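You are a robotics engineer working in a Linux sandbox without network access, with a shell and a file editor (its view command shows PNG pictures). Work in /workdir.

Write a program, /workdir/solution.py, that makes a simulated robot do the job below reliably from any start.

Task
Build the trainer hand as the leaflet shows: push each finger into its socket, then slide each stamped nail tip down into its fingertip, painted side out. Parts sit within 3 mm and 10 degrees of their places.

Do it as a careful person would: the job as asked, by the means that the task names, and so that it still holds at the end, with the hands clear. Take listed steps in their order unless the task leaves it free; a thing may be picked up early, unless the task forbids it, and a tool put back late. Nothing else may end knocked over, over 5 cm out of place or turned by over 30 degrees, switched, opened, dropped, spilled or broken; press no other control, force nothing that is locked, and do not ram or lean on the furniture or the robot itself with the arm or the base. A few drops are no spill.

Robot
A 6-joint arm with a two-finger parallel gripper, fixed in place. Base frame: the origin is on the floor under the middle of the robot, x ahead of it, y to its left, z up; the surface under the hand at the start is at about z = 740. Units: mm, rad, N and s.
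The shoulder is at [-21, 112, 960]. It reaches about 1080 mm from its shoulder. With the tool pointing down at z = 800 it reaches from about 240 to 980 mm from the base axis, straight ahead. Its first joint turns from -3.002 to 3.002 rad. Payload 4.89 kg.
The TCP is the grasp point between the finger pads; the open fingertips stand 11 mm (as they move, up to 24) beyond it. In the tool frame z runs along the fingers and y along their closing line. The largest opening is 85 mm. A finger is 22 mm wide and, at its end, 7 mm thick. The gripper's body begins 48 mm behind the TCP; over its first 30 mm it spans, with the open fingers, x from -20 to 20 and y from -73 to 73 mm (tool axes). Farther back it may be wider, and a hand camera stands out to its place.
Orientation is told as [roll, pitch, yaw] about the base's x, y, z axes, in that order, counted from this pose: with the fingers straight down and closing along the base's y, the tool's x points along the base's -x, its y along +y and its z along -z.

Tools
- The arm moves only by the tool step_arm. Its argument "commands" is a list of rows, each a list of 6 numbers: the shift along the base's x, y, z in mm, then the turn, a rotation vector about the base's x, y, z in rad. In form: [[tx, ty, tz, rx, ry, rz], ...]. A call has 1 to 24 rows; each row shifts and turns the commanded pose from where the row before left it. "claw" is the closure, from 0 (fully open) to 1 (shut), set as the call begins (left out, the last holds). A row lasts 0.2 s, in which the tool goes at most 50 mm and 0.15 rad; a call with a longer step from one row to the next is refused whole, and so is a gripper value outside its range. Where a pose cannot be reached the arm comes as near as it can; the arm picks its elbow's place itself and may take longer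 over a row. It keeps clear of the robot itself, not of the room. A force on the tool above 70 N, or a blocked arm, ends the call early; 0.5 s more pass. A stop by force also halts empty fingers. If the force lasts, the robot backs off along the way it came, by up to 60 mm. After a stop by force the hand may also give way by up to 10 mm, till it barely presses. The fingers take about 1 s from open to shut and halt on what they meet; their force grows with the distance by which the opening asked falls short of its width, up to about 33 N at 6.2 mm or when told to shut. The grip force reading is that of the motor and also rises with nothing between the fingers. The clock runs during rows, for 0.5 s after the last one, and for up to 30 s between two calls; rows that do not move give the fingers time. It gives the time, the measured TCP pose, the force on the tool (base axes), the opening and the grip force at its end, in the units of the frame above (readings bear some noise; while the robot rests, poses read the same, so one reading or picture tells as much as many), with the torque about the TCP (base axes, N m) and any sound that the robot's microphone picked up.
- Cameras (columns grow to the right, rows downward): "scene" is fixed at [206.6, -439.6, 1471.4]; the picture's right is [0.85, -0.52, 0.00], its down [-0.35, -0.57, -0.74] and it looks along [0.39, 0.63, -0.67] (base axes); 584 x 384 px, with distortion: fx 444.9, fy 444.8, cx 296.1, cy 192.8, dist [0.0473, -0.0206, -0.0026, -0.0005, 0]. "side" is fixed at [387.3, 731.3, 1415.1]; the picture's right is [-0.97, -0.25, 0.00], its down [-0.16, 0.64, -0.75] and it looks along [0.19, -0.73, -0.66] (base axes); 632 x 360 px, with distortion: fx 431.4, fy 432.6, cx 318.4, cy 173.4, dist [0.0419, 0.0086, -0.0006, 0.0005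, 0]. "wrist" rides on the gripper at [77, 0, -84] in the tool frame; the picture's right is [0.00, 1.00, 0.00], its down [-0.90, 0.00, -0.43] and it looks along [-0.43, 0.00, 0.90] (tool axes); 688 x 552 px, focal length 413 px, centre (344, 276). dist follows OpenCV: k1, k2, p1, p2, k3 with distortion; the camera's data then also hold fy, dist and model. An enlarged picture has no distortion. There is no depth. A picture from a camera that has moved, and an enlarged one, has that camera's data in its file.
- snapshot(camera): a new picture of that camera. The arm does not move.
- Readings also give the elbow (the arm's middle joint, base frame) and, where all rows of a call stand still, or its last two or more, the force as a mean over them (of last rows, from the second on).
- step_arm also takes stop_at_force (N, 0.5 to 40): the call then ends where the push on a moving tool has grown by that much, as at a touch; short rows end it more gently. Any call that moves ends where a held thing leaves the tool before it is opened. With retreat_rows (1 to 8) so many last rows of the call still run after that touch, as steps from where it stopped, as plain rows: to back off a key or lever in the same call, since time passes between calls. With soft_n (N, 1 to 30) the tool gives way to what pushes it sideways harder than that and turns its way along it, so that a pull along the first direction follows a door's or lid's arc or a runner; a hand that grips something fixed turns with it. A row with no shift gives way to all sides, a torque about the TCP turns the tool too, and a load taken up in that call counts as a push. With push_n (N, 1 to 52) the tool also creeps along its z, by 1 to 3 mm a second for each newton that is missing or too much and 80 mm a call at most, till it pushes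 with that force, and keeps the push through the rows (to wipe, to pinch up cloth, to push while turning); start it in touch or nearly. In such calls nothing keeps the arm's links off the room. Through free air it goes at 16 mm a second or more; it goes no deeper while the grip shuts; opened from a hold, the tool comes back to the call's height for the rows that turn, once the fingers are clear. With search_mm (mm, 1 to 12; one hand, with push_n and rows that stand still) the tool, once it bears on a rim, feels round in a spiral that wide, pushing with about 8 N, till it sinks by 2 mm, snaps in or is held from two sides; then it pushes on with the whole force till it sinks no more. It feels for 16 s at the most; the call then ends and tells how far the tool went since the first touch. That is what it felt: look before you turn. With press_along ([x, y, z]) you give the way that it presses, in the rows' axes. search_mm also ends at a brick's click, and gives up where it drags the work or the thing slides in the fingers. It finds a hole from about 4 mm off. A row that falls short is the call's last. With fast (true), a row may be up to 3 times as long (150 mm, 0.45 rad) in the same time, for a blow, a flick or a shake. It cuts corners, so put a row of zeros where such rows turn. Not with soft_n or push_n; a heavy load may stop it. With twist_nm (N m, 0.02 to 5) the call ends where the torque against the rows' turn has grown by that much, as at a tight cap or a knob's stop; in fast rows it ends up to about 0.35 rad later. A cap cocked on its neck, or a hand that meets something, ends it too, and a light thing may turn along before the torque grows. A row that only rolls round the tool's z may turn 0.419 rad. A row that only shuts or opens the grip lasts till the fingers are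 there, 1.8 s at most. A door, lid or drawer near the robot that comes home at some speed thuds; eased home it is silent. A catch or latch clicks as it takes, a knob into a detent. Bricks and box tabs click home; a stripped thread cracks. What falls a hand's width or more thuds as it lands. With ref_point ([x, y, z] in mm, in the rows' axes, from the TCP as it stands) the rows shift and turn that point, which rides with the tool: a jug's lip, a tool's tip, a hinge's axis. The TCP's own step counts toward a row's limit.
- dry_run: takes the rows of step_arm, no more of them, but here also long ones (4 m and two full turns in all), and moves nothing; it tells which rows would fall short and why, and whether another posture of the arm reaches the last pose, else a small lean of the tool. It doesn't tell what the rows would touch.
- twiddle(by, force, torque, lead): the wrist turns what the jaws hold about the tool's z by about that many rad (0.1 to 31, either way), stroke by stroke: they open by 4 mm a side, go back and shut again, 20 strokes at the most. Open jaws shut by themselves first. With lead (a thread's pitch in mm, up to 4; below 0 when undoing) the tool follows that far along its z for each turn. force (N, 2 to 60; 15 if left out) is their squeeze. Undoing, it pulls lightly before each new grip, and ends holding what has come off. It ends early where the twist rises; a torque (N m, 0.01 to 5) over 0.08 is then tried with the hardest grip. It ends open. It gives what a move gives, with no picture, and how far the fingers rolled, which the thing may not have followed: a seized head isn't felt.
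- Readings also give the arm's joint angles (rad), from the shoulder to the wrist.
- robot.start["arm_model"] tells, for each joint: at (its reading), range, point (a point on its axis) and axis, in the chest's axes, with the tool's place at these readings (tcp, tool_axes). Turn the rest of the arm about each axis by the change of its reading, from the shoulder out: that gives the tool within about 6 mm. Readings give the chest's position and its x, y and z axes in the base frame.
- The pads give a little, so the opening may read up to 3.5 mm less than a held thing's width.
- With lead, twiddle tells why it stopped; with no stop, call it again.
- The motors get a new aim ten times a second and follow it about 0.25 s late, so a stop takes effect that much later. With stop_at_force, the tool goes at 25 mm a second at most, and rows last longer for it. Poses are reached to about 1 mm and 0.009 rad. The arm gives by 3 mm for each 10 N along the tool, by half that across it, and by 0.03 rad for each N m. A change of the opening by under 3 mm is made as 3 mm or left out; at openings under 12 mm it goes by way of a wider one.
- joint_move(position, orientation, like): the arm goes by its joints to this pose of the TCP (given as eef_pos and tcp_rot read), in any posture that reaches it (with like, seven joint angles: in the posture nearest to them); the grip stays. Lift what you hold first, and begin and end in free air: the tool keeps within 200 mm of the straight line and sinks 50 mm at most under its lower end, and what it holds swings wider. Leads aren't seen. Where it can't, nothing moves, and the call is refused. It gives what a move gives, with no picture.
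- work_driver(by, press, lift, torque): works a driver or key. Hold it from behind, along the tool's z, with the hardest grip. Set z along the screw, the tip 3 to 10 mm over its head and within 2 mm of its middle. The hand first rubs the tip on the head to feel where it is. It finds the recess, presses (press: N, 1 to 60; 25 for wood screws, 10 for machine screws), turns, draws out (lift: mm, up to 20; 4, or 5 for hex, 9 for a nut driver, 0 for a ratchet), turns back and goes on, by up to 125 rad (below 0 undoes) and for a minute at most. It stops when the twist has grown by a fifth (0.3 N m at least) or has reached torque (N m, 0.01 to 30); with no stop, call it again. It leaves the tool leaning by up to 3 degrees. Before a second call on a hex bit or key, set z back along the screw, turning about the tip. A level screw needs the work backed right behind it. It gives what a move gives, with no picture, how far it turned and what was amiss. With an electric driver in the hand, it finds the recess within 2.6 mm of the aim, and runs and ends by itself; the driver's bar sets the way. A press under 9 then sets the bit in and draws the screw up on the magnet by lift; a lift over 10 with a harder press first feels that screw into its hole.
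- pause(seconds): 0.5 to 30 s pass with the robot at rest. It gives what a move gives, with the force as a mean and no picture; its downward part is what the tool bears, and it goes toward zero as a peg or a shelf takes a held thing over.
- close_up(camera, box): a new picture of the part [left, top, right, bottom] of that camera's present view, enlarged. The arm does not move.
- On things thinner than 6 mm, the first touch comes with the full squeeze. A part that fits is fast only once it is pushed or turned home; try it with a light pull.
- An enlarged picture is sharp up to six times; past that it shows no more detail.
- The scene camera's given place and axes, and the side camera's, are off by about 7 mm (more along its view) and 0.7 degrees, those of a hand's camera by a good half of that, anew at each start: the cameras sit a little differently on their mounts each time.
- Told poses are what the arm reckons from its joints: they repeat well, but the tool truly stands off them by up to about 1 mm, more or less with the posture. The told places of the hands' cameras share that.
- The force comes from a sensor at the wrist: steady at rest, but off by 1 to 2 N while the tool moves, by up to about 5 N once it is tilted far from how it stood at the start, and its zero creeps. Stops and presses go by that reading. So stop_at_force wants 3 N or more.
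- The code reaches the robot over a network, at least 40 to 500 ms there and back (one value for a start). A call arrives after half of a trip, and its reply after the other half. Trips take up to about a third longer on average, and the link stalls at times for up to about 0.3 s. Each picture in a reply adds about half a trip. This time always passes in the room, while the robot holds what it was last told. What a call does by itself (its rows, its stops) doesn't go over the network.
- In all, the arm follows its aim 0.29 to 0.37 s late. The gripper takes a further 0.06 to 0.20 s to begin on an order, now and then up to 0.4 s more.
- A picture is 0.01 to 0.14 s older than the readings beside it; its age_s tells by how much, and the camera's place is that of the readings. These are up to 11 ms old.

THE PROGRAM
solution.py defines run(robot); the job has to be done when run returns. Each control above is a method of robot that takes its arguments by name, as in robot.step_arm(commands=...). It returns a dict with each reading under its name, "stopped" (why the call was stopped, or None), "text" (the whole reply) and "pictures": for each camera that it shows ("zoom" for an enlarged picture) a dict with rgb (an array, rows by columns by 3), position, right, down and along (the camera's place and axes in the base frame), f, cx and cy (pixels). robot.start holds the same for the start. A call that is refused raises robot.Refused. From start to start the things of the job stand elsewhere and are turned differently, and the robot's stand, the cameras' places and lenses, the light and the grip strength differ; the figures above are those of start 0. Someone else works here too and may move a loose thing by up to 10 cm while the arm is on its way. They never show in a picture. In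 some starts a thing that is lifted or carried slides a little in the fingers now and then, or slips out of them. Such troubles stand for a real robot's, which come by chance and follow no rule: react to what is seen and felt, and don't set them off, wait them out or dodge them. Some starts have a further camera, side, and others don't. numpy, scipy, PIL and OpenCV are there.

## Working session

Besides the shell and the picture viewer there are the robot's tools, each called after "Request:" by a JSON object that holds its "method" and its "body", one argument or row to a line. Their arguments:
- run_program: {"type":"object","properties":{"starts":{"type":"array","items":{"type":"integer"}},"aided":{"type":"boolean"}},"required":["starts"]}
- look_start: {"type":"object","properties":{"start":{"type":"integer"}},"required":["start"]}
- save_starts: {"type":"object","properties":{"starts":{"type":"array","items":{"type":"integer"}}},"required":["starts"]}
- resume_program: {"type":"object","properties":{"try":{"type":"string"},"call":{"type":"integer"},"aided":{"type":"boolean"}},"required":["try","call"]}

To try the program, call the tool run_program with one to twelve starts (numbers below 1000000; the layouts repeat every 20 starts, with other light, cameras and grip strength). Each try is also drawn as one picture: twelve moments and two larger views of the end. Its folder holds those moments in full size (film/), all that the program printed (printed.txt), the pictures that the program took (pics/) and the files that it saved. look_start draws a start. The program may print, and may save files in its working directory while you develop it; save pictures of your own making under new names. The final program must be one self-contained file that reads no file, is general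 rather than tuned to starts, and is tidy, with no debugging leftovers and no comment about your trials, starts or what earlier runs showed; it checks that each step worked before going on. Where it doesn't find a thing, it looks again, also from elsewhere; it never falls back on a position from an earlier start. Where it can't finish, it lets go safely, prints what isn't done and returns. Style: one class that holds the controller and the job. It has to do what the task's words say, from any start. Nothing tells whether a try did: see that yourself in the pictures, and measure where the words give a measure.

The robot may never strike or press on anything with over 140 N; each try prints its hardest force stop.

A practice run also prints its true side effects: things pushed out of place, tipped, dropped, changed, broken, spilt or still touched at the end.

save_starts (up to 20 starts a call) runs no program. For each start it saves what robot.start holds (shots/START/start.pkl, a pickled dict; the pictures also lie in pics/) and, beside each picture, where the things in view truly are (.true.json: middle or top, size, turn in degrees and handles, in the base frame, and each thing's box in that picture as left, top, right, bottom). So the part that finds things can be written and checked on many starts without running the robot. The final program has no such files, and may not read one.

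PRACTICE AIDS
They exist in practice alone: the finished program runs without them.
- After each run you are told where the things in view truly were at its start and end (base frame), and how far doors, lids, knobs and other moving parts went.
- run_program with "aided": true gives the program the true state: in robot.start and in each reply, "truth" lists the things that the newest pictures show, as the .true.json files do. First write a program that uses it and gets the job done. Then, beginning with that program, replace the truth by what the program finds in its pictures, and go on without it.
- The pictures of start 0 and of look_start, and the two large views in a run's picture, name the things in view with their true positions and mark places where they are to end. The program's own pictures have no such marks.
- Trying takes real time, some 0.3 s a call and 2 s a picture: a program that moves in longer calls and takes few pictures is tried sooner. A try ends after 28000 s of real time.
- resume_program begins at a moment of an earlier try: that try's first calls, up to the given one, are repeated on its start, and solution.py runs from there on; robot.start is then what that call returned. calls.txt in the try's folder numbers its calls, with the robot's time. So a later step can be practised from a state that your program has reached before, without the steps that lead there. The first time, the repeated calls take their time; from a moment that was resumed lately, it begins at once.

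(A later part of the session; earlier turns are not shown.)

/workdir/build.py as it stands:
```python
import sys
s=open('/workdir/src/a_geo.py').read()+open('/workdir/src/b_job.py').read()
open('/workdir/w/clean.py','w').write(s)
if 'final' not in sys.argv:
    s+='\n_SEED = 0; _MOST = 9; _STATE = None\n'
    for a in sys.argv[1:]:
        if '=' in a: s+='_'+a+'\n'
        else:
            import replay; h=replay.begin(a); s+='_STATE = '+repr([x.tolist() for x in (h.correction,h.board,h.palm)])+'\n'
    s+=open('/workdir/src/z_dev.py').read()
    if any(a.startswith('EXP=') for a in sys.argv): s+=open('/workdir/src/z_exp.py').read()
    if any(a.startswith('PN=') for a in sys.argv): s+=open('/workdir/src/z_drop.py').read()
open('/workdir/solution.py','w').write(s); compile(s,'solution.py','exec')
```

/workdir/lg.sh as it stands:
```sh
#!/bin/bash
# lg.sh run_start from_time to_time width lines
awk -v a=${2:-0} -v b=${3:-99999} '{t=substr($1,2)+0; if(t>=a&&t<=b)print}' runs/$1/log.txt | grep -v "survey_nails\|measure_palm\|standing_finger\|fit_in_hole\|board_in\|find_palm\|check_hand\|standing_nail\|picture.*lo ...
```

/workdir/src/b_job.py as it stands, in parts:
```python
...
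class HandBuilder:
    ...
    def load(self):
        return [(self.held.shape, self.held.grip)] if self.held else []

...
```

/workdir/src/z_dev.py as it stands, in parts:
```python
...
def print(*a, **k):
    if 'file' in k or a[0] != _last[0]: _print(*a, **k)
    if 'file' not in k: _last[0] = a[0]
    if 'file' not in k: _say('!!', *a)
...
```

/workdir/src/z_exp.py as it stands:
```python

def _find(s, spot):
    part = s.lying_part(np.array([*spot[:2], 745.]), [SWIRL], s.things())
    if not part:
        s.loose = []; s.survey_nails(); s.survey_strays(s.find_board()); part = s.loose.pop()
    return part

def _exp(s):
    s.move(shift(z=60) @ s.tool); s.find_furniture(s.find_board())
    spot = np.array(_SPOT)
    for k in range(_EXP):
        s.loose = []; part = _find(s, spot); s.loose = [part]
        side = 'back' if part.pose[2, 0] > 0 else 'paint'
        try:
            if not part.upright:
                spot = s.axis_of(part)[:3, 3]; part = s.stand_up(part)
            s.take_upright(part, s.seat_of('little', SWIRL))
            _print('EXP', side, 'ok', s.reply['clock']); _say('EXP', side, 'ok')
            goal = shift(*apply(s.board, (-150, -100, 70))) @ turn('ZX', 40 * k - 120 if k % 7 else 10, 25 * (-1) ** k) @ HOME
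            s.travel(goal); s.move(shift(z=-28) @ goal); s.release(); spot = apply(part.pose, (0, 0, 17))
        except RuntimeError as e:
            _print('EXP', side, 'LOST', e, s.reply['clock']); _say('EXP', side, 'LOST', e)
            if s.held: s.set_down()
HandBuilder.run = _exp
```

Request:
{"method": "run_program", "body": {
  "starts": [64,65,66,67,68,69,70,71,72,73,74,75]
}}

```text
start 64: the program ran to its end; ended at 655 s after 310 calls; force stops 0; side effects: none; picture: runs/038_start64/film.png
truly, at the start (base frame, mm): trainer long finger middle [575.0, 314.0, 798.0], turned -76.0 degrees; trainer thumb middle [515.0, 190.0, 758.0], turned 28.0 degrees; trainer medium finger middle [575.0, 230.0, 791.0], turned -112.0 degrees; trainer little finger middle [575.0, 188.0, 784.0], turned -82.0 degrees; trainer medium finger middle [575.0, 146.0, 791.0], turned -65.0 degrees; blue swirl nail tip middle [573.0, -81.0, 765.0], turned -90.0 degrees; white snowflake nail tip middle [573.0, -123.0, 765.0], turned -90.0 degrees; blue swirl nail tip middle [573.0, -165.0, 765.0], turned -90.0 degrees; teal penguin nail tip middle [573.0, -207.0, 765.0], turned -90.0 degrees; blue swirl nail tip middle [573.0, -249.0, 765.0], turned -90.0 degrees
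truly, at the end (base frame, mm): trainer long finger middle [595.0, 38.0, 882.0], turned -90.0 degrees; trainer thumb middle [596.0, 94.0, 829.0], turned -90.0 degrees; trainer medium finger middle [595.0, 12.0, 875.0], turned -90.0 degrees; trainer little finger middle [596.0, -13.0, 868.0], turned -90.0 degrees; trainer medium finger middle [595.0, 64.0, 875.0], turned -90.0 degrees; blue swirl nail tip middle [589.0, 64.0, 920.0], turned -90.0 degrees; white snowflake nail tip middle [590.0, 12.0, 920.0], turned -90.0 degrees; blue swirl nail tip middle [590.0, 38.0, 934.0], turned -90.0 degrees; teal penguin nail tip middle [590.0, 95.0, 862.0], turned -90.0 degrees; blue swirl nail tip middle [590.0, -13.0, 906.0], turned -90.0 degrees; trainer palm middle [595.0, 31.0, 798.0], turned -90.0 degrees; blue parts board middle [595.0, 30.0, 752.0], turned -90.0 degrees
Setback: the blue swirl nail tip slipped out of the jaws
clock 654.8 real 857 cpu 37 pictures 55

start 65: the program ran to its end; ended at 580 s after 292 calls; force stops 0; side effects: none; picture: runs/038_start65/film.png
truly, at the start (base frame, mm): trainer long finger middle [625.0, 364.0, 798.0], turned -76.0 degrees; trainer thumb middle [714.0, 306.0, 758.0], turned 136.0 degrees; trainer medium finger middle [625.0, 280.0, 791.0], turned -112.0 degrees; trainer little finger middle [625.0, 238.0, 784.0], turned -82.0 degrees; trainer medium finger middle [625.0, 196.0, 791.0], turned -65.0 degrees; blue swirl nail tip middle [623.0, -31.0, 765.0], turned -90.0 degrees; white snowflake nail tip middle [623.0, -73.0, 765.0], turned -90.0 degrees; blue swirl nail tip middle [623.0, -115.0, 765.0], turned -90.0 degrees; teal penguin nail tip middle [623.0, -157.0, 765.0], turned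 -90.0 degrees; blue swirl nail tip middle [623.0, -199.0, 765.0], turned -90.0 degrees; brass leg middle [445.0, 770.0, 782.0], turned 90.0 degrees; wrist cushion middle [509.0, 753.0, 759.0], turned -88.0 degrees
truly, at the end (base frame, mm): trainer long finger middle [646.0, 88.0, 882.0], turned -90.0 degrees; trainer thumb middle [646.0, 144.0, 829.0], turned -90.0 degrees; trainer medium finger middle [646.0, 62.0, 875.0], turned -90.0 degrees; trainer little finger middle [645.0, 36.0, 868.0], turned -90.0 degrees; trainer medium finger middle [646.0, 113.0, 875.0], turned -90.0 degrees; blue swirl nail tip middle [641.0, 113.0, 920.0], turned -90.0 degrees; white snowflake nail tip middle [640.0, 62.0, 920.0], turned -90.0 degrees; blue swirl nail tip middle [640.0, 88.0, 934.0], turned -90.0 degrees; teal penguin nail tip middle [640.0, 144.0, 862.0], turned -90.0 degrees; blue swirl nail tip middle [640.0, 36.0, 906.0], turned -90.0 degrees; trainer palm middle [645.0, 81.0, 798.0], turned -90.0 degrees; blue parts board middle [645.0, 80.0, 752.0], turned -90.0 degrees
clock 580.4 real 785 cpu 36 pictures 52

start 66: the program ran to its end; ended at 708 s after 331 calls; force stops 0; side effects: none; picture: runs/038_start66/film.png
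truly, at the start (base frame, mm): trainer long finger middle [725.0, 364.0, 798.0], turned -76.0 degrees; trainer thumb middle [685.0, 344.0, 758.0], turned -31.0 degrees; trainer medium finger middle [725.0, 280.0, 791.0], turned -112.0 degrees; trainer little finger middle [725.0, 238.0, 784.0], turned -82.0 degrees; trainer medium finger middle [725.0, 196.0, 791.0], turned -65.0 degrees; blue swirl nail tip middle [723.0, -31.0, 765.0], turned -90.0 degrees; white snowflake nail tip middle [723.0, -73.0, 765.0], turned -90.0 degrees; blue swirl nail tip middle [723.0, -115.0, 765.0], turned -90.0 degrees; teal penguin nail tip middle [723.0, -157.0, 765.0], turned -90.0 degrees; blue swirl nail tip middle [723.0, -199.0, 765.0], turned -90.0 degrees
truly, at the end (base frame, mm): trainer long finger middle [745.0, 88.0, 882.0], turned -90.0 degrees; trainer thumb middle [746.0, 144.0, 829.0], turned -90.0 degrees; trainer medium finger middle [745.0, 62.0, 875.0], turned -90.0 degrees; trainer little finger middle [746.0, 36.0, 868.0], turned -90.0 degrees; trainer medium finger middle [746.0, 113.0, 875.0], turned -90.0 degrees; blue swirl nail tip middle [740.0, 113.0, 920.0], turned -90.0 degrees; white snowflake nail tip middle [739.0, 62.0, 920.0], turned -90.0 degrees; blue swirl nail tip middle [740.0, 88.0, 934.0], turned -90.0 degrees; teal penguin nail tip middle [740.0, 145.0, 862.0], turned -90.0 degrees; blue swirl nail tip middle [740.0, 36.0, 906.0], turned -90.0 degrees; trainer palm middle [745.0, 81.0, 798.0], turned -90.0 degrees; blue parts board middle [745.0, 80.0, 752.0], turned -90.0 degrees; trainer hand leaflet middle [1012.0, 146.0, 873.0], turned -92.0 degrees
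Setback: the thumb is no longer where it was
clock 707.9 real 927 cpu 39 pictures 62

start 67: the program ran to its end; ended at 596 s after 285 calls; force stops 0; side effects: none; picture: runs/038_start67/film.png
truly, at the start (base frame, mm): trainer long finger middle [725.0, 364.0, 798.0], turned -76.0 degrees; trainer thumb middle [815.0, 432.0, 750.0], turned 74.0 degrees; trainer medium finger middle [725.0, 280.0, 791.0], turned -112.0 degrees; trainer little finger middle [725.0, 238.0, 784.0], turned -82.0 degrees; trainer medium finger middle [725.0, 196.0, 791.0], turned -65.0 degrees; blue swirl nail tip middle [723.0, -31.0, 765.0], turned -90.0 degrees; white snowflake nail tip middle [723.0, -73.0, 765.0], turned -90.0 degrees; blue swirl nail tip middle [723.0, -115.0, 765.0], turned -90.0 degrees; teal penguin nail tip middle [723.0, -157.0, 765.0], turned -90.0 degrees; blue swirl nail tip middle [723.0, -199.0, 765.0], turned -90.0 degrees
truly, at the end (base frame, mm): trainer long finger middle [745.0, 88.0, 882.0], turned -90.0 degrees; trainer thumb middle [745.0, 144.0, 829.0], turned -90.0 degrees; trainer medium finger middle [745.0, 62.0, 875.0], turned -90.0 degrees; trainer little finger middle [745.0, 36.0, 868.0], turned -90.0 degrees; trainer medium finger middle [745.0, 114.0, 875.0], turned -90.0 degrees; blue swirl nail tip middle [739.0, 113.0, 920.0], turned -90.0 degrees; white snowflake nail tip middle [739.0, 62.0, 920.0], turned -90.0 degrees; blue swirl nail tip middle [739.0, 88.0, 934.0], turned -90.0 degrees; teal penguin nail tip middle [740.0, 144.0, 862.0], turned -90.0 degrees; blue swirl nail tip middle [740.0, 36.0, 906.0], turned -90.0 degrees; trainer palm middle [745.0, 81.0, 798.0], turned -90.0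 degrees; blue parts board middle [745.0, 80.0, 752.0], turned -90.0 degrees
Setback: the teal penguin nail tip slipped out of the jaws
clock 595.5 real 792 cpu 31 pictures 52

start 68: the program ran to its end; ended at 725 s after 349 calls; force stops 0; side effects: none; picture: runs/038_start68/film.png
truly, at the start (base frame, mm): trainer long finger middle [725.0, 264.0, 798.0], turned -76.0 degrees; trainer thumb middle [787.0, 259.0, 758.0], turned -61.0 degrees; trainer medium finger middle [725.0, 180.0, 791.0], turned -112.0 degrees; trainer little finger middle [725.0, 138.0, 784.0], turned -82.0 degrees; trainer medium finger middle [725.0, 96.0, 791.0], turned -65.0 degrees; blue swirl nail tip middle [723.0, -131.0, 765.0], turned -90.0 degrees; white snowflake nail tip middle [723.0, -173.0, 765.0], turned -90.0 degrees; blue swirl nail tip middle [723.0, -215.0, 765.0], turned -90.0 degrees; teal penguin nail tip middle [723.0, -257.0, 765.0], turned -90.0 degrees; blue swirl nail tip middle [723.0, -299.0, 765.0], turned -90.0 degrees; trainer palm middle [745.0, -19.0, 798.0], turned -90.0 degrees; blue parts board middle [745.0, -20.0, 752.0], turned -90.0 degrees
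truly, at the end (base frame, mm): trainer long finger middle [745.0, -12.0, 882.0], turned -90.0 degrees; trainer thumb middle [745.0, 44.0, 829.0], turned -90.0 degrees; trainer medium finger middle [745.0, -38.0, 875.0], turned -90.0 degrees; trainer little finger middle [746.0, -63.0, 868.0], turned -90.0 degrees; trainer medium finger middle [745.0, 13.0, 875.0], turned -90.0 degrees; blue swirl nail tip middle [740.0, 14.0, 920.0], turned -89.0 degrees; white snowflake nail tip middle [740.0, -38.0, 920.0], turned -90.0 degrees; blue swirl nail tip middle [740.0, -12.0, 934.0], turned -91.0 degrees; teal penguin nail tip middle [740.0, 44.0, 862.0], turned -89.0 degrees; blue swirl nail tip middle [740.0, -63.0, 906.0], turned -91.0 degrees; trainer palm middle [745.0, -19.0, 798.0], turned -90.0 degrees; blue parts board middle [745.0, -20.0, 752.0], turned -90.0 degrees
Setback: something is in the way
Setback: the blue swirl nail tip slipped out of the jaws
clock 724.7 real 944 cpu 40 pictures 65

start 69: the program ran to its end; ended at 585 s after 290 calls; force stops 0; side effects: none; picture: runs/038_start69/film.png
truly, at the start (base frame, mm): trainer long finger middle [625.0, 264.0, 798.0], turned -76.0 degrees; trainer thumb middle [580.0, 194.0, 758.0], turned 171.0 degrees; trainer medium finger middle [625.0, 180.0, 791.0], turned -112.0 degrees; trainer little finger middle [625.0, 138.0, 784.0], turned -82.0 degrees; trainer medium finger middle [625.0, 96.0, 791.0], turned -65.0 degrees; blue swirl nail tip middle [623.0, -131.0, 765.0], turned -90.0 degrees; white snowflake nail tip middle [623.0, -173.0, 765.0], turned -90.0 degrees; blue swirl nail tip middle [623.0, -215.0, 765.0], turned -90.0 degrees; teal penguin nail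 tip middle [623.0, -257.0, 765.0], turned -90.0 degrees; blue swirl nail tip middle [623.0, -299.0, 765.0], turned -90.0 degrees; trainer palm middle [645.0, -19.0, 798.0], turned -90.0 degrees; blue parts board middle [645.0, -20.0, 752.0], turned -90.0 degrees
truly, at the end (base frame, mm): trainer long finger middle [645.0, -12.0, 882.0], turned -90.0 degrees; trainer thumb middle [645.0, 44.0, 829.0], turned -90.0 degrees; trainer medium finger middle [645.0, -38.0, 875.0], turned -90.0 degrees; trainer little finger middle [645.0, -63.0, 868.0], turned -90.0 degrees; trainer medium finger middle [645.0, 14.0, 875.0], turned -90.0 degrees; blue swirl nail tip middle [640.0, 14.0, 920.0], turned -90.0 degrees; white snowflake nail tip middle [639.0, -38.0, 920.0], turned -90.0 degrees; blue swirl nail tip middle [640.0, -12.0, 934.0], turned -89.0 degrees; teal penguin nail tip middle [640.0, 44.0, 862.0], turned -89.0 degrees; blue swirl nail tip middle [640.0, -64.0, 906.0], turned -90.0 degrees; trainer palm middle [645.0, -19.0, 798.0], turned -90.0 degrees; blue parts board middle [645.0, -20.0, 752.0], turned -90.0 degrees
clock 584.5 real 787 cpu 30 pictures 50

start 70: the program ran to its end; ended at 538 s after 268 calls; force stops 0; side effects: none; picture: runs/038_start70/film.png
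truly, at the start (base frame, mm): trainer long finger middle [575.0, 364.0, 798.0], turned -76.0 degrees; trainer thumb middle [655.0, 324.0, 758.0], turned 160.0 degrees; trainer medium finger middle [575.0, 280.0, 791.0], turned -112.0 degrees; trainer little finger middle [575.0, 238.0, 784.0], turned -82.0 degrees; trainer medium finger middle [575.0, 196.0, 791.0], turned -65.0 degrees; blue swirl nail tip middle [573.0, -31.0, 765.0], turned -90.0 degrees; white snowflake nail tip middle [573.0, -73.0, 765.0], turned -90.0 degrees; blue swirl nail tip middle [573.0, -115.0, 765.0], turned -90.0 degrees; teal penguin nail tip middle [573.0, -157.0, 765.0], turned -90.0 degrees; blue swirl nail tip middle [573.0, -199.0, 765.0], turned -90.0 degrees
truly, at the end (base frame, mm): trainer long finger middle [596.0, 88.0, 882.0], turned -90.0 degrees; trainer thumb middle [596.0, 144.0, 829.0], turned -90.0 degrees; trainer medium finger middle [596.0, 62.0, 875.0], turned -90.0 degrees; trainer little finger middle [595.0, 37.0, 868.0], turned -90.0 degrees; trainer medium finger middle [595.0, 114.0, 875.0], turned -90.0 degrees; blue swirl nail tip middle [590.0, 113.0, 920.0], turned -90.0 degrees; white snowflake nail tip middle [591.0, 62.0, 920.0], turned -90.0 degrees; blue swirl nail tip middle [590.0, 88.0, 934.0], turned -90.0 degrees; teal penguin nail tip middle [590.0, 144.0, 862.0], turned -90.0 degrees; blue swirl nail tip middle [589.0, 37.0, 906.0], turned -91.0 degrees; trainer palm middle [595.0, 81.0, 798.0], turned -90.0 degrees; blue parts board middle [595.0, 80.0, 752.0], turned -90.0 degrees
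clock 537.9 real 730 cpu 28 pictures 47

start 71: the program ran to its end; ended at 580 s after 307 calls; force stops 0; side effects: none; picture: runs/038_start71/film.png
truly, at the start (base frame, mm): trainer long finger middle [525.0, 414.0, 798.0], turned -76.0 degrees; trainer thumb middle [563.0, 485.0, 750.0], turned -106.0 degrees; trainer medium finger middle [525.0, 330.0, 791.0], turned -112.0 degrees; trainer little finger middle [525.0, 288.0, 784.0], turned -82.0 degrees; trainer medium finger middle [525.0, 246.0, 791.0], turned -65.0 degrees; blue swirl nail tip middle [523.0, 19.0, 765.0], turned -90.0 degrees; white snowflake nail tip middle [523.0, -23.0, 765.0], turned -90.0 degrees; blue swirl nail tip middle [523.0, -65.0, 765.0], turned -90.0 degrees; teal penguin nail tip middle [523.0, -107.0, 765.0], turned -90.0 degrees; blue swirl nail tip middle [523.0, -149.0, 765.0], turned -90.0 degrees; trainer palm middle [545.0, 131.0, 798.0], turned -90.0 degrees; blue parts board middle [545.0, 130.0, 752.0], turned -90.0 degrees
truly, at the end (base frame, mm): trainer long finger middle [545.0, 138.0, 882.0], turned -91.0 degrees; trainer thumb middle [545.0, 194.0, 829.0], turned -90.0 degrees; trainer medium finger middle [545.0, 112.0, 875.0], turned -90.0 degrees; trainer little finger middle [545.0, 87.0, 868.0], turned -90.0 degrees; trainer medium finger middle [545.0, 164.0, 875.0], turned -90.0 degrees; blue swirl nail tip middle [540.0, 163.0, 920.0], turned -90.0 degrees; white snowflake nail tip middle [540.0, 112.0, 920.0], turned -90.0 degrees; blue swirl nail tip middle [539.0, 138.0, 934.0], turned -90.0 degrees; teal penguin nail tip middle [539.0, 195.0, 862.0], turned -90.0 degrees; blue swirl nail tip middle [540.0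, 87.0, 906.0], turned -91.0 degrees; trainer palm middle [545.0, 131.0, 798.0], turned -90.0 degrees; blue parts board middle [545.0, 130.0, 752.0], turned -90.0 degrees; trainer hand leaflet middle [812.0, 131.0, 873.0], turned -75.0 degrees
Setback: the thumb is no longer where it was
clock 580.2 real 800 cpu 32 pictures 58

start 72: the program ran to its end; ended at 631 s after 329 calls; force stops 0; side effects: none; picture: runs/038_start72/film.png
truly, at the start (base frame, mm): trainer long finger middle [625.0, 414.0, 798.0], turned -76.0 degrees; trainer thumb middle [704.0, 422.0, 758.0], turned 146.0 degrees; trainer medium finger middle [625.0, 330.0, 791.0], turned -112.0 degrees; trainer little finger middle [625.0, 288.0, 784.0], turned -82.0 degrees; trainer medium finger middle [625.0, 246.0, 791.0], turned -65.0 degrees; blue swirl nail tip middle [623.0, 19.0, 765.0], turned -90.0 degrees; white snowflake nail tip middle [623.0, -23.0, 765.0], turned -90.0 degrees; blue swirl nail tip middle [623.0, -65.0, 765.0], turned -90.0 degrees; teal penguin nail tip middle [623.0, -107.0, 765.0], turned -90.0 degrees; blue swirl nail tip middle [623.0, -149.0, 765.0], turned -90.0 degrees; trainer palm middle [645.0, 131.0, 798.0], turned -90.0 degrees; blue parts board middle [645.0, 130.0, 752.0], turned -90.0 degrees
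truly, at the end (base frame, mm): trainer long finger middle [645.0, 137.0, 882.0], turned -90.0 degrees; trainer thumb middle [645.0, 194.0, 829.0], turned -90.0 degrees; trainer medium finger middle [645.0, 112.0, 875.0], turned -90.0 degrees; trainer little finger middle [646.0, 86.0, 868.0], turned -90.0 degrees; trainer medium finger middle [645.0, 164.0, 875.0], turned -90.0 degrees; blue swirl nail tip middle [640.0, 163.0, 920.0], turned -90.0 degrees; white snowflake nail tip middle [640.0, 112.0, 920.0], turned -90.0 degrees; blue swirl nail tip middle [640.0, 137.0, 934.0], turned -90.0 degrees; teal penguin nail tip middle [640.0, 195.0, 862.0], turned -90.0 degrees; blue swirl nail tip middle [640.0, 86.0, 906.0], turned -90.0 degrees; trainer palm middle [645.0, 131.0, 798.0], turned -90.0 degrees; blue parts board middle [645.0, 130.0, 752.0], turned -90.0 degrees; trainer hand leaflet middle [928.0, 160.0, 873.0], turned -95.0 degrees
Setback: the thumb is no longer where it was
Setback: the teal penguin nail tip slipped out of the jaws
clock 630.5 real 831 cpu 37 pictures 65

start 73: the program ran to its end; ended at 650 s after 335 calls; force stops 0; side effects: none; picture: runs/038_start73/film.png
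truly, at the start (base frame, mm): trainer long finger middle [725.0, 264.0, 798.0], turned -76.0 degrees; trainer thumb middle [681.0, 184.0, 758.0], turned 28.0 degrees; trainer medium finger middle [725.0, 180.0, 791.0], turned -112.0 degrees; trainer little finger middle [725.0, 138.0, 784.0], turned -82.0 degrees; trainer medium finger middle [725.0, 96.0, 791.0], turned -65.0 degrees; blue swirl nail tip middle [723.0, -131.0, 765.0], turned -90.0 degrees; white snowflake nail tip middle [723.0, -173.0, 765.0], turned -90.0 degrees; blue swirl nail tip middle [723.0, -215.0, 765.0], turned -90.0 degrees; teal penguin nail tip middle [723.0, -257.0, 765.0], turned -90.0 degrees; blue swirl nail tip middle [723.0, -299.0, 765.0], turned -90.0 degrees; trainer palm middle [745.0, -19.0, 798.0], turned -90.0 degrees
truly, at the end (base frame, mm): trainer long finger middle [746.0, -12.0, 882.0], turned -91.0 degrees; trainer thumb middle [746.0, 45.0, 829.0], turned -89.0 degrees; trainer medium finger middle [746.0, -38.0, 875.0], turned -91.0 degrees; trainer little finger middle [746.0, -63.0, 868.0], turned -90.0 degrees; trainer medium finger middle [746.0, 14.0, 875.0], turned -90.0 degrees; blue swirl nail tip middle [740.0, 14.0, 920.0], turned -90.0 degrees; white snowflake nail tip middle [740.0, -38.0, 920.0], turned -91.0 degrees; blue swirl nail tip middle [740.0, -12.0, 934.0], turned -90.0 degrees; teal penguin nail tip middle [740.0, 45.0, 862.0], turned -89.0 degrees; blue swirl nail tip middle [740.0, -63.0, 906.0], turned -90.0 degrees; trainer palm middle [745.0, -19.0, 798.0], turned -90.0 degrees; blue parts board middle [745.0, -20.0, 752.0], turned -90.0 degrees; trainer hand leaflet middle [1018.0, -84.0, 873.0], turned -101.0 degrees
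Setback: the thumb is no longer where it was
clock 650.4 real 864 cpu 41 pictures 62

start 74: the program ran to its end; ended at 559 s after 290 calls; force stops 0; side effects: none; picture: runs/038_start74/film.png
truly, at the start (base frame, mm): trainer long finger middle [575.0, 364.0, 798.0], turned -76.0 degrees; trainer thumb middle [503.0, 297.0, 750.0], turned 0.0 degrees; trainer medium finger middle [575.0, 280.0, 791.0], turned -112.0 degrees; trainer little finger middle [575.0, 238.0, 784.0], turned -82.0 degrees; trainer medium finger middle [575.0, 196.0, 791.0], turned -65.0 degrees; blue swirl nail tip middle [573.0, -31.0, 765.0], turned -90.0 degrees; white snowflake nail tip middle [573.0, -73.0, 765.0], turned -90.0 degrees; blue swirl nail tip middle [573.0, -115.0, 765.0], turned -90.0 degrees; teal penguin nail tip middle [573.0, -157.0, 765.0], turned -90.0 degrees; blue swirl nail tip middle [573.0, -199.0, 765.0], turned -90.0 degrees; trainer palm middle [595.0, 81.0, 798.0], turned -90.0 degrees; blue parts board middle [595.0, 80.0, 752.0], turned -90.0 degrees
truly, at the end (base frame, mm): trainer long finger middle [595.0, 88.0, 882.0], turned -91.0 degrees; trainer thumb middle [595.0, 145.0, 829.0], turned -89.0 degrees; trainer medium finger middle [596.0, 62.0, 875.0], turned -90.0 degrees; trainer little finger middle [596.0, 37.0, 868.0], turned -90.0 degrees; trainer medium finger middle [595.0, 114.0, 875.0], turned -90.0 degrees; blue swirl nail tip middle [590.0, 114.0, 920.0], turned -90.0 degrees; white snowflake nail tip middle [590.0, 62.0, 920.0], turned -90.0 degrees; blue swirl nail tip middle [590.0, 88.0, 934.0], turned -91.0 degrees; teal penguin nail tip middle [590.0, 145.0, 862.0], turned -89.0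 degrees; blue swirl nail tip middle [590.0, 36.0, 906.0], turned -90.0 degrees; trainer palm middle [595.0, 81.0, 798.0], turned -90.0 degrees; blue parts board middle [595.0, 80.0, 752.0], turned -90.0 degrees; trainer hand leaflet middle [882.0, 102.0, 873.0], turned -81.0 degrees
clock 559.1 real 772 cpu 29 pictures 49

start 75: the program ran to its end; ended at 536 s after 287 calls; force stops 0; side effects: none; picture: runs/038_start75/film.png
truly, at the start (base frame, mm): trainer long finger middle [625.0, 364.0, 798.0], turned -76.0 degrees; trainer thumb middle [670.0, 335.0, 758.0], turned -155.0 degrees; trainer medium finger middle [625.0, 280.0, 791.0], turned -112.0 degrees; trainer little finger middle [625.0, 238.0, 784.0], turned -82.0 degrees; trainer medium finger middle [625.0, 196.0, 791.0], turned -65.0 degrees; blue swirl nail tip middle [623.0, -31.0, 765.0], turned -90.0 degrees; white snowflake nail tip middle [623.0, -73.0, 765.0], turned -90.0 degrees; blue swirl nail tip middle [623.0, -115.0, 765.0], turned -90.0 degrees; teal penguin nail tip middle [623.0, -157.0, 765.0], turned -90.0 degrees; blue swirl nail tip middle [623.0, -199.0, 765.0], turned -90.0 degrees; trainer palm middle [645.0, 81.0, 798.0], turned -90.0 degrees; blue parts board middle [645.0, 80.0, 752.0], turned -90.0 degrees
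truly, at the end (base frame, mm): trainer long finger middle [645.0, 88.0, 882.0], turned -90.0 degrees; trainer thumb middle [646.0, 144.0, 829.0], turned -90.0 degrees; trainer medium finger middle [645.0, 62.0, 875.0], turned -90.0 degrees; trainer little finger middle [645.0, 37.0, 868.0], turned -90.0 degrees; trainer medium finger middle [646.0, 114.0, 875.0], turned -90.0 degrees; blue swirl nail tip middle [640.0, 114.0, 920.0], turned -89.0 degrees; white snowflake nail tip middle [639.0, 62.0, 920.0], turned -90.0 degrees; blue swirl nail tip middle [639.0, 88.0, 934.0], turned -90.0 degrees; teal penguin nail tip middle [640.0, 144.0, 862.0], turned -90.0 degrees; blue swirl nail tip middle [640.0, 36.0, 906.0], turned -90.0 degrees; trainer palm middle [645.0, 81.0, 798.0], turned -90.0 degrees; blue parts board middle [645.0, 80.0, 752.0], turned -90.0 degrees
clock 535.7 real 746 cpu 28 pictures 49
```

```bash
cd /workdir; for r in 64 66 67 68 71 72 73; do echo == $r; grep "!!\|survey \[\|sweep\|STOP\|SLID" runs/038_start$r/log.txt | cut -c1-190 | sed 's/; the commanded pose is now the measured one//' | head -12; done; t=$(grep "in the way" runs/038_start68/log.txt | head -1 | sed 's/\[\([0-9]*\).*/\1/'); ./lg.sh 038_start68 $((t-50)) $t 200 20
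```

```text
== 64
[44] survey [595.47  29.64 748.16] -0.0 [595.56  25.47 748.01] 0.0 [('thumb', [-76.0, 154.0, 10.0], -62, 0, 1.0)] missing []
[359]    grip SLID [ 1.4   0.02  1.48  0.08 -1.5  -0.07]
[407] STOP stopped in row 3: the held thing left the tool [573.28 -81.2  826.1 ] 0.0 [0.1, -0.7, -1.1]
[407] !! Setback: the blue swirl nail tip slipped out of the jaws
[423] survey [595.23  29.48 748.16] 0.0 [595.82  25.19 747.78] 0.2 [] missing []
== 66
[48] survey [745.56  80.13 748.09] -0.0 [745.58  75.13 748.24] -0.0 [('thumb', [-64.0, 257.0, 9.0], -121, 1, 1.0)] missing []
[157] !! Setback: the thumb is no longer where it was
[186] survey [745.71  79.97 748.09] -0.0 [745.92  75.1  748.03] -0.1 [('thumb', [-110.0, 112.0, 2.0], 90, 0, 1.0)] missing []
== 67
[47] survey [745.7   80.54 748.06] -0.1 [745.72  75.34 748.66] -0.1 [('thumb', [61.0, 355.0, 2.0], 164, 1, -1.0)] missing []
[396] STOP stopped in row 3: the held thing left the tool [ 723.79 -151.66  824.94] 0.0 [0.2, -0.4, -0.2]
[396] !! Setback: the teal penguin nail tip slipped out of the jaws
[416] survey [745.12  80.74 748.06] -0.1 [744.85  75.35 748.46] -0.3 [('teal p', [-26.0, -242.0, 23.0], -149, 66, 0.3)] missing []
== 68
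[45] survey [744.65 -21.67 748.22] 0.1 [744.66 -25.84 748.82] 0.1 [('thumb', [35.0, 276.0, 9.0], -151, 0, 1.0)] missing []
[128] !! Setback: something is in the way
[180] survey [744.47 -21.85 748.22] 0.1 [744.68 -25.89 748.08] 0.2 [('thumb', [-115.0, 60.0, 2.0], 1, 1, 1.0)] missing []
[301]    grip SLID [ 0.07 -0.06  3.07 -0.13 -1.09  0.03]
[481] STOP stopped in row 3: the held thing left the tool [ 722.42 -133.24  825.68] 0.0 [0.2, 0.2, 0.5]
[481] !! Setback: the blue swirl nail tip slipped out of the jaws
[496] survey [744.71 -21.62 748.22] 0.1 [744.95 -26.03 748.1 ] 0.4 [] missing []
[613]    grip SLID [-0.23  0.06 -1.42  0.    2.77 -0.  ]
== 71
[42] survey [545.77 129.45 747.8 ] -0.1 [545.78 124.72 748.05] -0.1 [('thumb', [25.0, 353.0, 2.0], -17, 0, -1.0)] missing []
[138] !! Setback: the thumb is no longer where it was
[164] survey [545.87 129.26 747.8 ] -0.1 [545.97 124.88 747.62] -0.0 [('thumb', [-168.0, 288.0, 2.0], 90, 1, -1.0)] missing []
== 72
[41] survey [646.03 129.64 748.08] 0.0 [645.95 124.71 748.29] 0.0 [('thumb', [63.0, 299.0, 10.0], 56, 1, 1.0)] missing []
[137] !! Setback: the thumb is no longer where it was
[174] survey [645.91 130.15 748.08] -0.0 [646.02 124.92 748.1 ] -0.0 [('thumb', [-175.0, 153.0, 1.0], 90, 1, 1.0)] missing []
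[251]    grip SLID [-0.49 -0.18  4.99 -0.07  0.36 -0.04]
[451] STOP stopped in row 3: the held thing left the tool [ 623.52 -102.76  825.21] 0.0 [-0.4, 0.3, 0.8]
[451] !! Setback: the teal penguin nail tip slipped out of the jaws
[465] survey [645.86 129.89 748.08] 0.0 [645.82 124.67 748.1 ] 0.6 [] missing []
== 73
[42] survey [744.83 -18.88 747.73] 0.0 [744.77 -23.78 747.88] 0.0 [('thumb', [-60.0, 197.0, 10.0], -63, 0, 1.0)] missing []
[136] !! Setback: the thumb is no longer where it was
[162] survey [744.86 -18.89 747.73] 0.0 [745.03 -23.6  747.69] -0.1 [('thumb', [-103.0, 276.0, 2.0], -90, 0, 1.0)] missing []
[78]    feel 8 stopped in row 8: F [744.17  12.37 917.71] [0.3, 0.4, 1.8] 17.2 foot [744.3   12.8  832.89]
[78] pushed [-0.25  0.11 -0.03]
[82] picture 13 fit_part [743.87  11.44 957.54]
[82]    fit fit_part medium finger [13] [ 0.03 -0.   -0.26 -0.05  0.07] 0.36 -15
[86] == DONE index medium finger
[104] picture 15 take_lying [779.46 254.35 811.16]
[104]    fit take_lying thumb [15] [ 0.05 -0.36  0.23] 0.61 27
[108]    feel 5 None [779.78 254.53 772.13] [0.0, -0.1, 0.1] 34.3 foot 
[111] grasped thumb 22.6 23.0 [ 0.07  0.13 -0.38]
[128] !! Setback: something is in the way
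```

```bash
cd /workdir; awk '{t=substr($1,2)+0; if(t>=111&&t<=182)print}' runs/038_start68/log.txt | grep -v "fit_in_hole\|standing_f" | cut -c1-170 | head -30; awk '$2>=108 && $2<=135' runs/038_start68/calls.txt | tr '\n' ';'; ls runs/038_start68 | grep -v "^[ov][0-9]"; ls runs/038_start68/film
```

```text
[111] grasped thumb 22.6 23.0 [ 0.07  0.13 -0.38]
[128] !! Setback: something is in the way
[134] picture 16 look [ 721.68  -21.12 1154.18]
[134]    fit board_in  [16] [0.42 0.11 0.02] 0.72 784
[137] picture 17 look [ 691.65  -14.53 1029.05]
[137]    fit measure_palm  [17] [ 0.15  0.21 -0.12 -0.14] 0.62 113
[151]    feel 4 stopped in row 15: the force on the tool changed by as much as was asked; the commanded pose now lies on the row's line, as far along as the tool got [594
[159] picture 18 look [ 721.47  -22.07 1153.05]
[159]    fit board_in  [18] [ 0.98  0.15 -0.07] 0.71 774
[162] picture 19 look [ 691.53  -14.4  1028.95]
[162]    fit measure_palm  [19] [ 0.06  0.56 -0.13 -0.03] 0.58 117
[166] picture 20 look [ 609.24 -216.47  893.64]
[171] picture 21 look [650.55 177.33 968.72]
[173] picture 22 look [771.37 178.18 978.78]
[178] picture 23 look [680.76  35.33 901.27]
[180] picture 24 look [626.25 127.79 892.06]
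[180]    best lying_part thumb [590.48  37.44 749.24] 0.6
[180]    fit lying_part thumb [23, 24] [ 0.05 -0.01 -0.01 -0.08 -0.15  2.45] 0.61 59
[180] survey [744.47 -21.85 748.22] 0.1 [744.68 -25.89 748.08] 0.2 [('thumb', [-115.0, 60.0, 2.0], 1, 1, 1.0)] missing []
54 108.2 s step_arm;55 109.6 s step_arm;56 110.7 s step_arm;57 111.8 s step_arm;58 113.2 s step_arm;59 119.0 s step_arm;60 122.1 s step_arm;61 126.0 s step_arm;62 127.7 s step_arm;63 130.1 s step_arm;64 134.0 s step_arm;65 134.2 s snapshot;calls.txt
film
film.png
log.txt
pics
printed.txt
solution.py
00_0s.png
01_24s.png
02_63s.png
03_88s.png
04_119s.png
05_178s.png
06_225s.png
07_314s.png
08_395s.png
09_501s.png
10_687s.png
11_725s.png
```

```bash
cd /workdir; python -c "
import cv2,numpy as np
a=[cv2.resize(cv2.imread(f),(688,500)) for f in ('runs/038_start68/film/04_119s.png','runs/038_start68/o015.jpg','runs/038_start68/o016.jpg','runs/038_start68/o018.jpg')]
cv2.imwrite('w/m.png',np.vstack([np.hstack(a[:2]),np.hstack(a[2:])]))"
```

```text
(no output)
```

View /workdir/w/m.png

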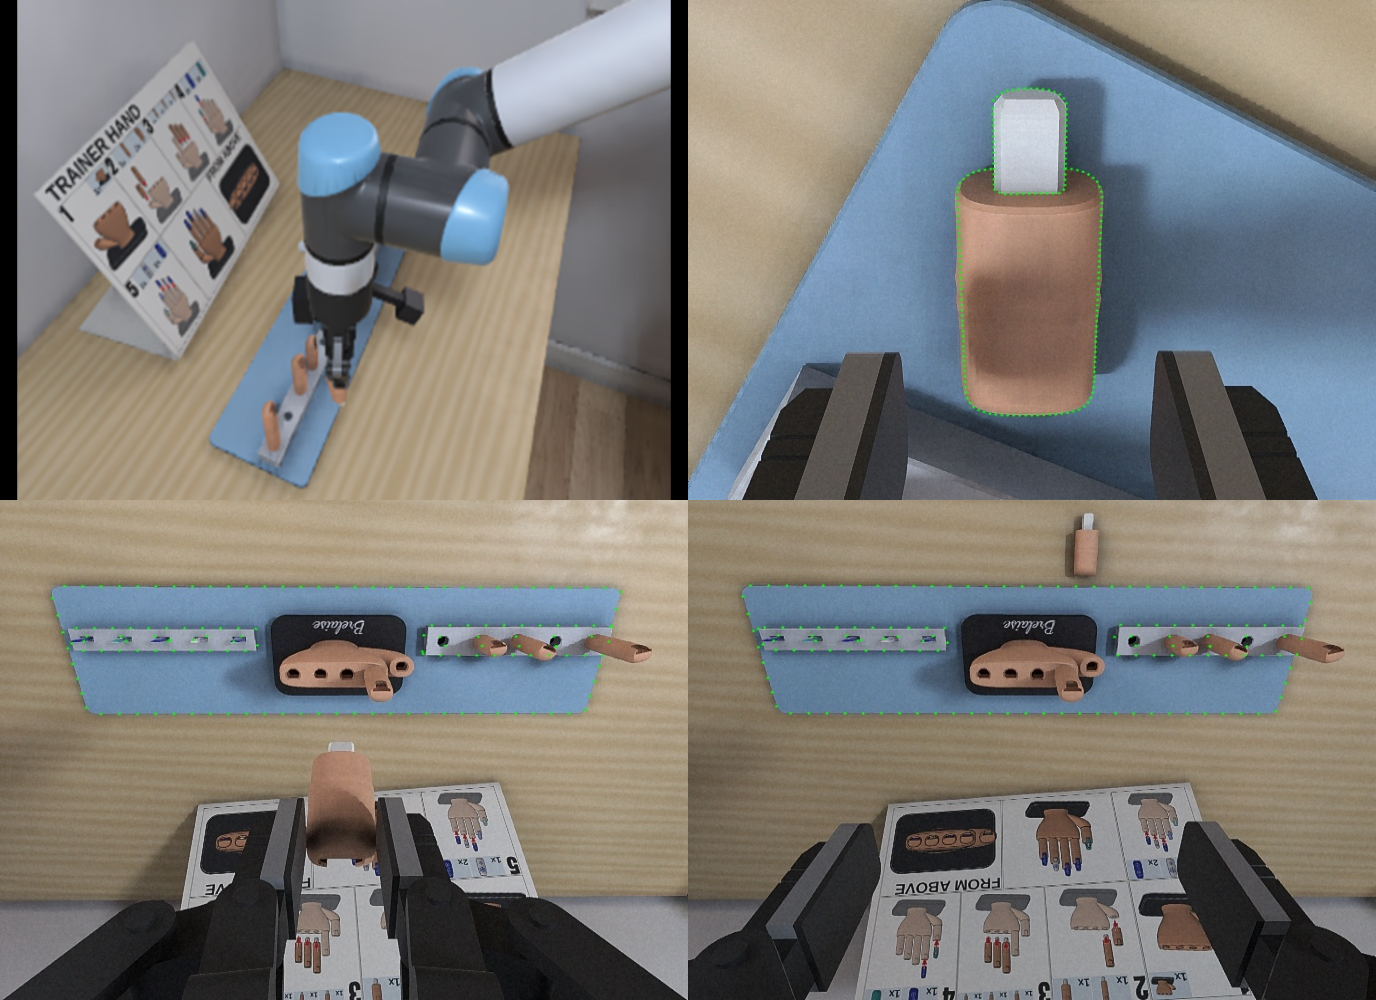

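```bash
cd /workdir; ls start0/pics; python - <<'E'
import json,glob
for f in glob.glob('shots/0/**/*wrist*.true.json',recursive=True)[:1]+glob.glob('shots/0/**/*scene*.true.json',recursive=True)[:1]:
    d=json.load(open(f)); print(f, str(d)[:900])
E
```

```text
000_scene.json
000_scene.png
000_side.json
000_side.png
000_wrist.json
000_wrist.png
shots/0/pics/000_wrist.true.json {'time_s': 0.0, 'things': [{'name': 'trainer long finger', 'centre': [575.0, 364.0, 798.0], 'size': [20.0, 17.0, 100.0], 'yaw': -76.0, 'tilt': 0, 'foot_top_z': [748.0, 848.0], 'box': [365, 403, 387, 468]}, {'name': 'trainer thumb', 'centre': [531.0, 339.0, 758.0], 'size': [23.0, 20.0, 62.0], 'yaw': -51.0, 'tilt': 90, 'foot_top_z': [748.0, 768.0], 'box': [331, 353, 372, 394]}, {'name': 'trainer medium finger', 'centre': [575.0, 280.0, 791.0], 'size': [20.0, 17.0, 86.0], 'yaw': -112.0, 'tilt': 0, 'foot_top_z': [748.0, 834.0], 'box': [292, 403, 314, 457]}, {'name': 'trainer little finger', 'centre': [575.0, 238.0, 784.0], 'size': [19.0, 16.0, 72.0], 'yaw': -82.0, 'tilt': 0, 'foot_top_z': [748.0, 820.0], 'box': [256, 403, 280, 446]}, {'name': 'trainer medium finger', 'centre': [575.0, 196.0, 791.0], 'size': [20.0, 17.0, 86.0], 'yaw': -65.0, 'tilt': 0, 'foot_top_z': [748.0, 834.0], 'box': [21
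shots/0/pics/000_scene.true.json {'time_s': 0.0, 'things': [{'name': 'trainer long finger', 'centre': [575.0, 364.0, 798.0], 'size': [20.0, 17.0, 100.0], 'yaw': -76.0, 'tilt': 0, 'foot_top_z': [748.0, 848.0], 'box': [241, 137, 251, 169]}, {'name': 'trainer thumb', 'centre': [531.0, 339.0, 758.0], 'size': [23.0, 20.0, 62.0], 'yaw': -51.0, 'tilt': 90, 'foot_top_z': [748.0, 768.0], 'box': [227, 171, 242, 190]}, {'name': 'trainer medium finger', 'centre': [575.0, 280.0, 791.0], 'size': [20.0, 17.0, 86.0], 'yaw': -112.0, 'tilt': 0, 'foot_top_z': [748.0, 834.0], 'box': [257, 160, 266, 187]}, {'name': 'trainer little finger', 'centre': [575.0, 238.0, 784.0], 'size': [19.0, 16.0, 72.0], 'yaw': -82.0, 'tilt': 0, 'foot_top_z': [748.0, 820.0], 'box': [266, 175, 275, 198]}, {'name': 'trainer medium finger', 'centre': [575.0, 196.0, 791.0], 'size': [20.0, 17.0, 86.0], 'yaw': -65.0, 'tilt': 0, 'foot_top_z': [748.0, 834.0], 'box': [27
```

View /workdir/runs/038_start70/film.png

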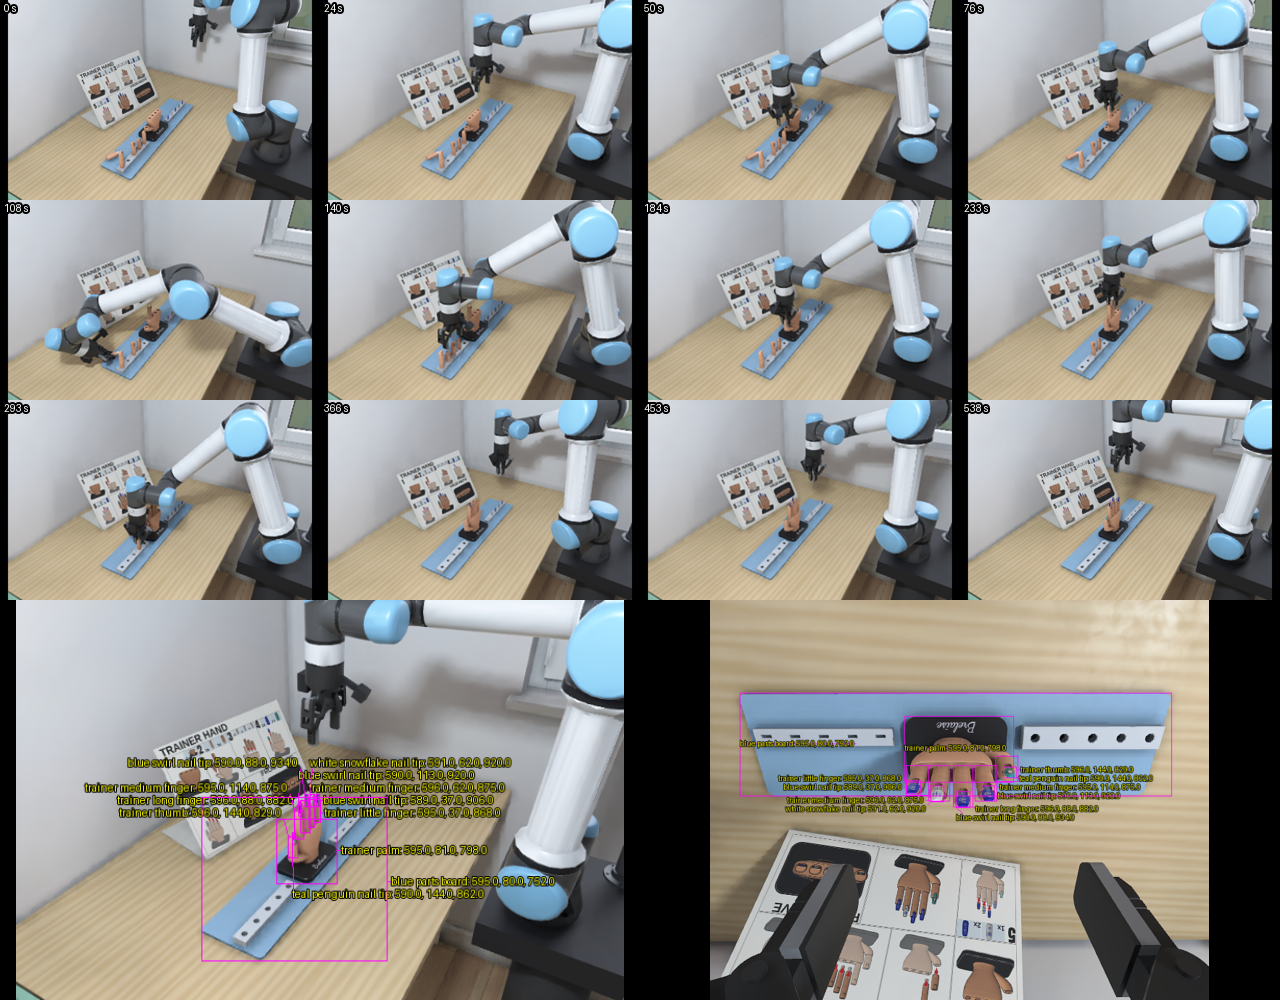

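```bash
cd /workdir; python build.py final; wc -l solution.py; grep -n "open(\|pickle\|_say\|truth\|start [0-9]" solution.py; tail -50 solution.py
```

```text
1585 solution.py
            if not (spot and self.rack(spot)):
                self.set_down()
        self.loose = []
        self.survey_parts(self.survey_hand())

    def undone(self):
        return [(place, shape) for place, shape in JOB if (place, shape.nail) not in self.seated]

    def open_steps(self):
        """The steps that can be taken now and have not been given up, in their order."""
        return [(place, shape) for place, shape in self.undone()
                if self.setbacks[place, shape.nail] < TRIES and (not shape.nail or (place, False) in self.seated)]

    def finish(self):
        """Puts down whatever is still held, moves clear, and tells what is not done."""
        part, self.held = self.held, None
        if part:
            self.feel(DOWN, [4] * 130, 4)
            self.set_jaws(min(85, self.opening + 20))
        self.step([[0, 0, 30, 0, 0, 0]] * 3)
        for place, shape in self.undone():
            print(f'Not done: the {shape.name} ({place})')

    def run(self):
        surveyed, finished = False, False
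        while not finished and self.setbacks['survey'] < TRIES:
            step = 'survey'
            try:
                if not surveyed:
                    self.recover()
                    surveyed = True
                steps = self.open_steps()
                if steps:
                    step = steps[0][0], steps[0][1].nail
                    self.fit_part(*steps[0])
                    continue
                fitted = len(self.seated)
                self.check_hand(self.look_at_hand())
                if len(self.seated) < fitted:
                    raise RuntimeError('a part has left its place')
                finished = True
            except (RuntimeError, ValueError, self.robot.Refused) as trouble:
                print(f'Setback: {trouble}')
                self.setbacks[step] += 1
                surveyed = False
        self.finish()


def run(robot):
    HandBuilder(robot).run()
```

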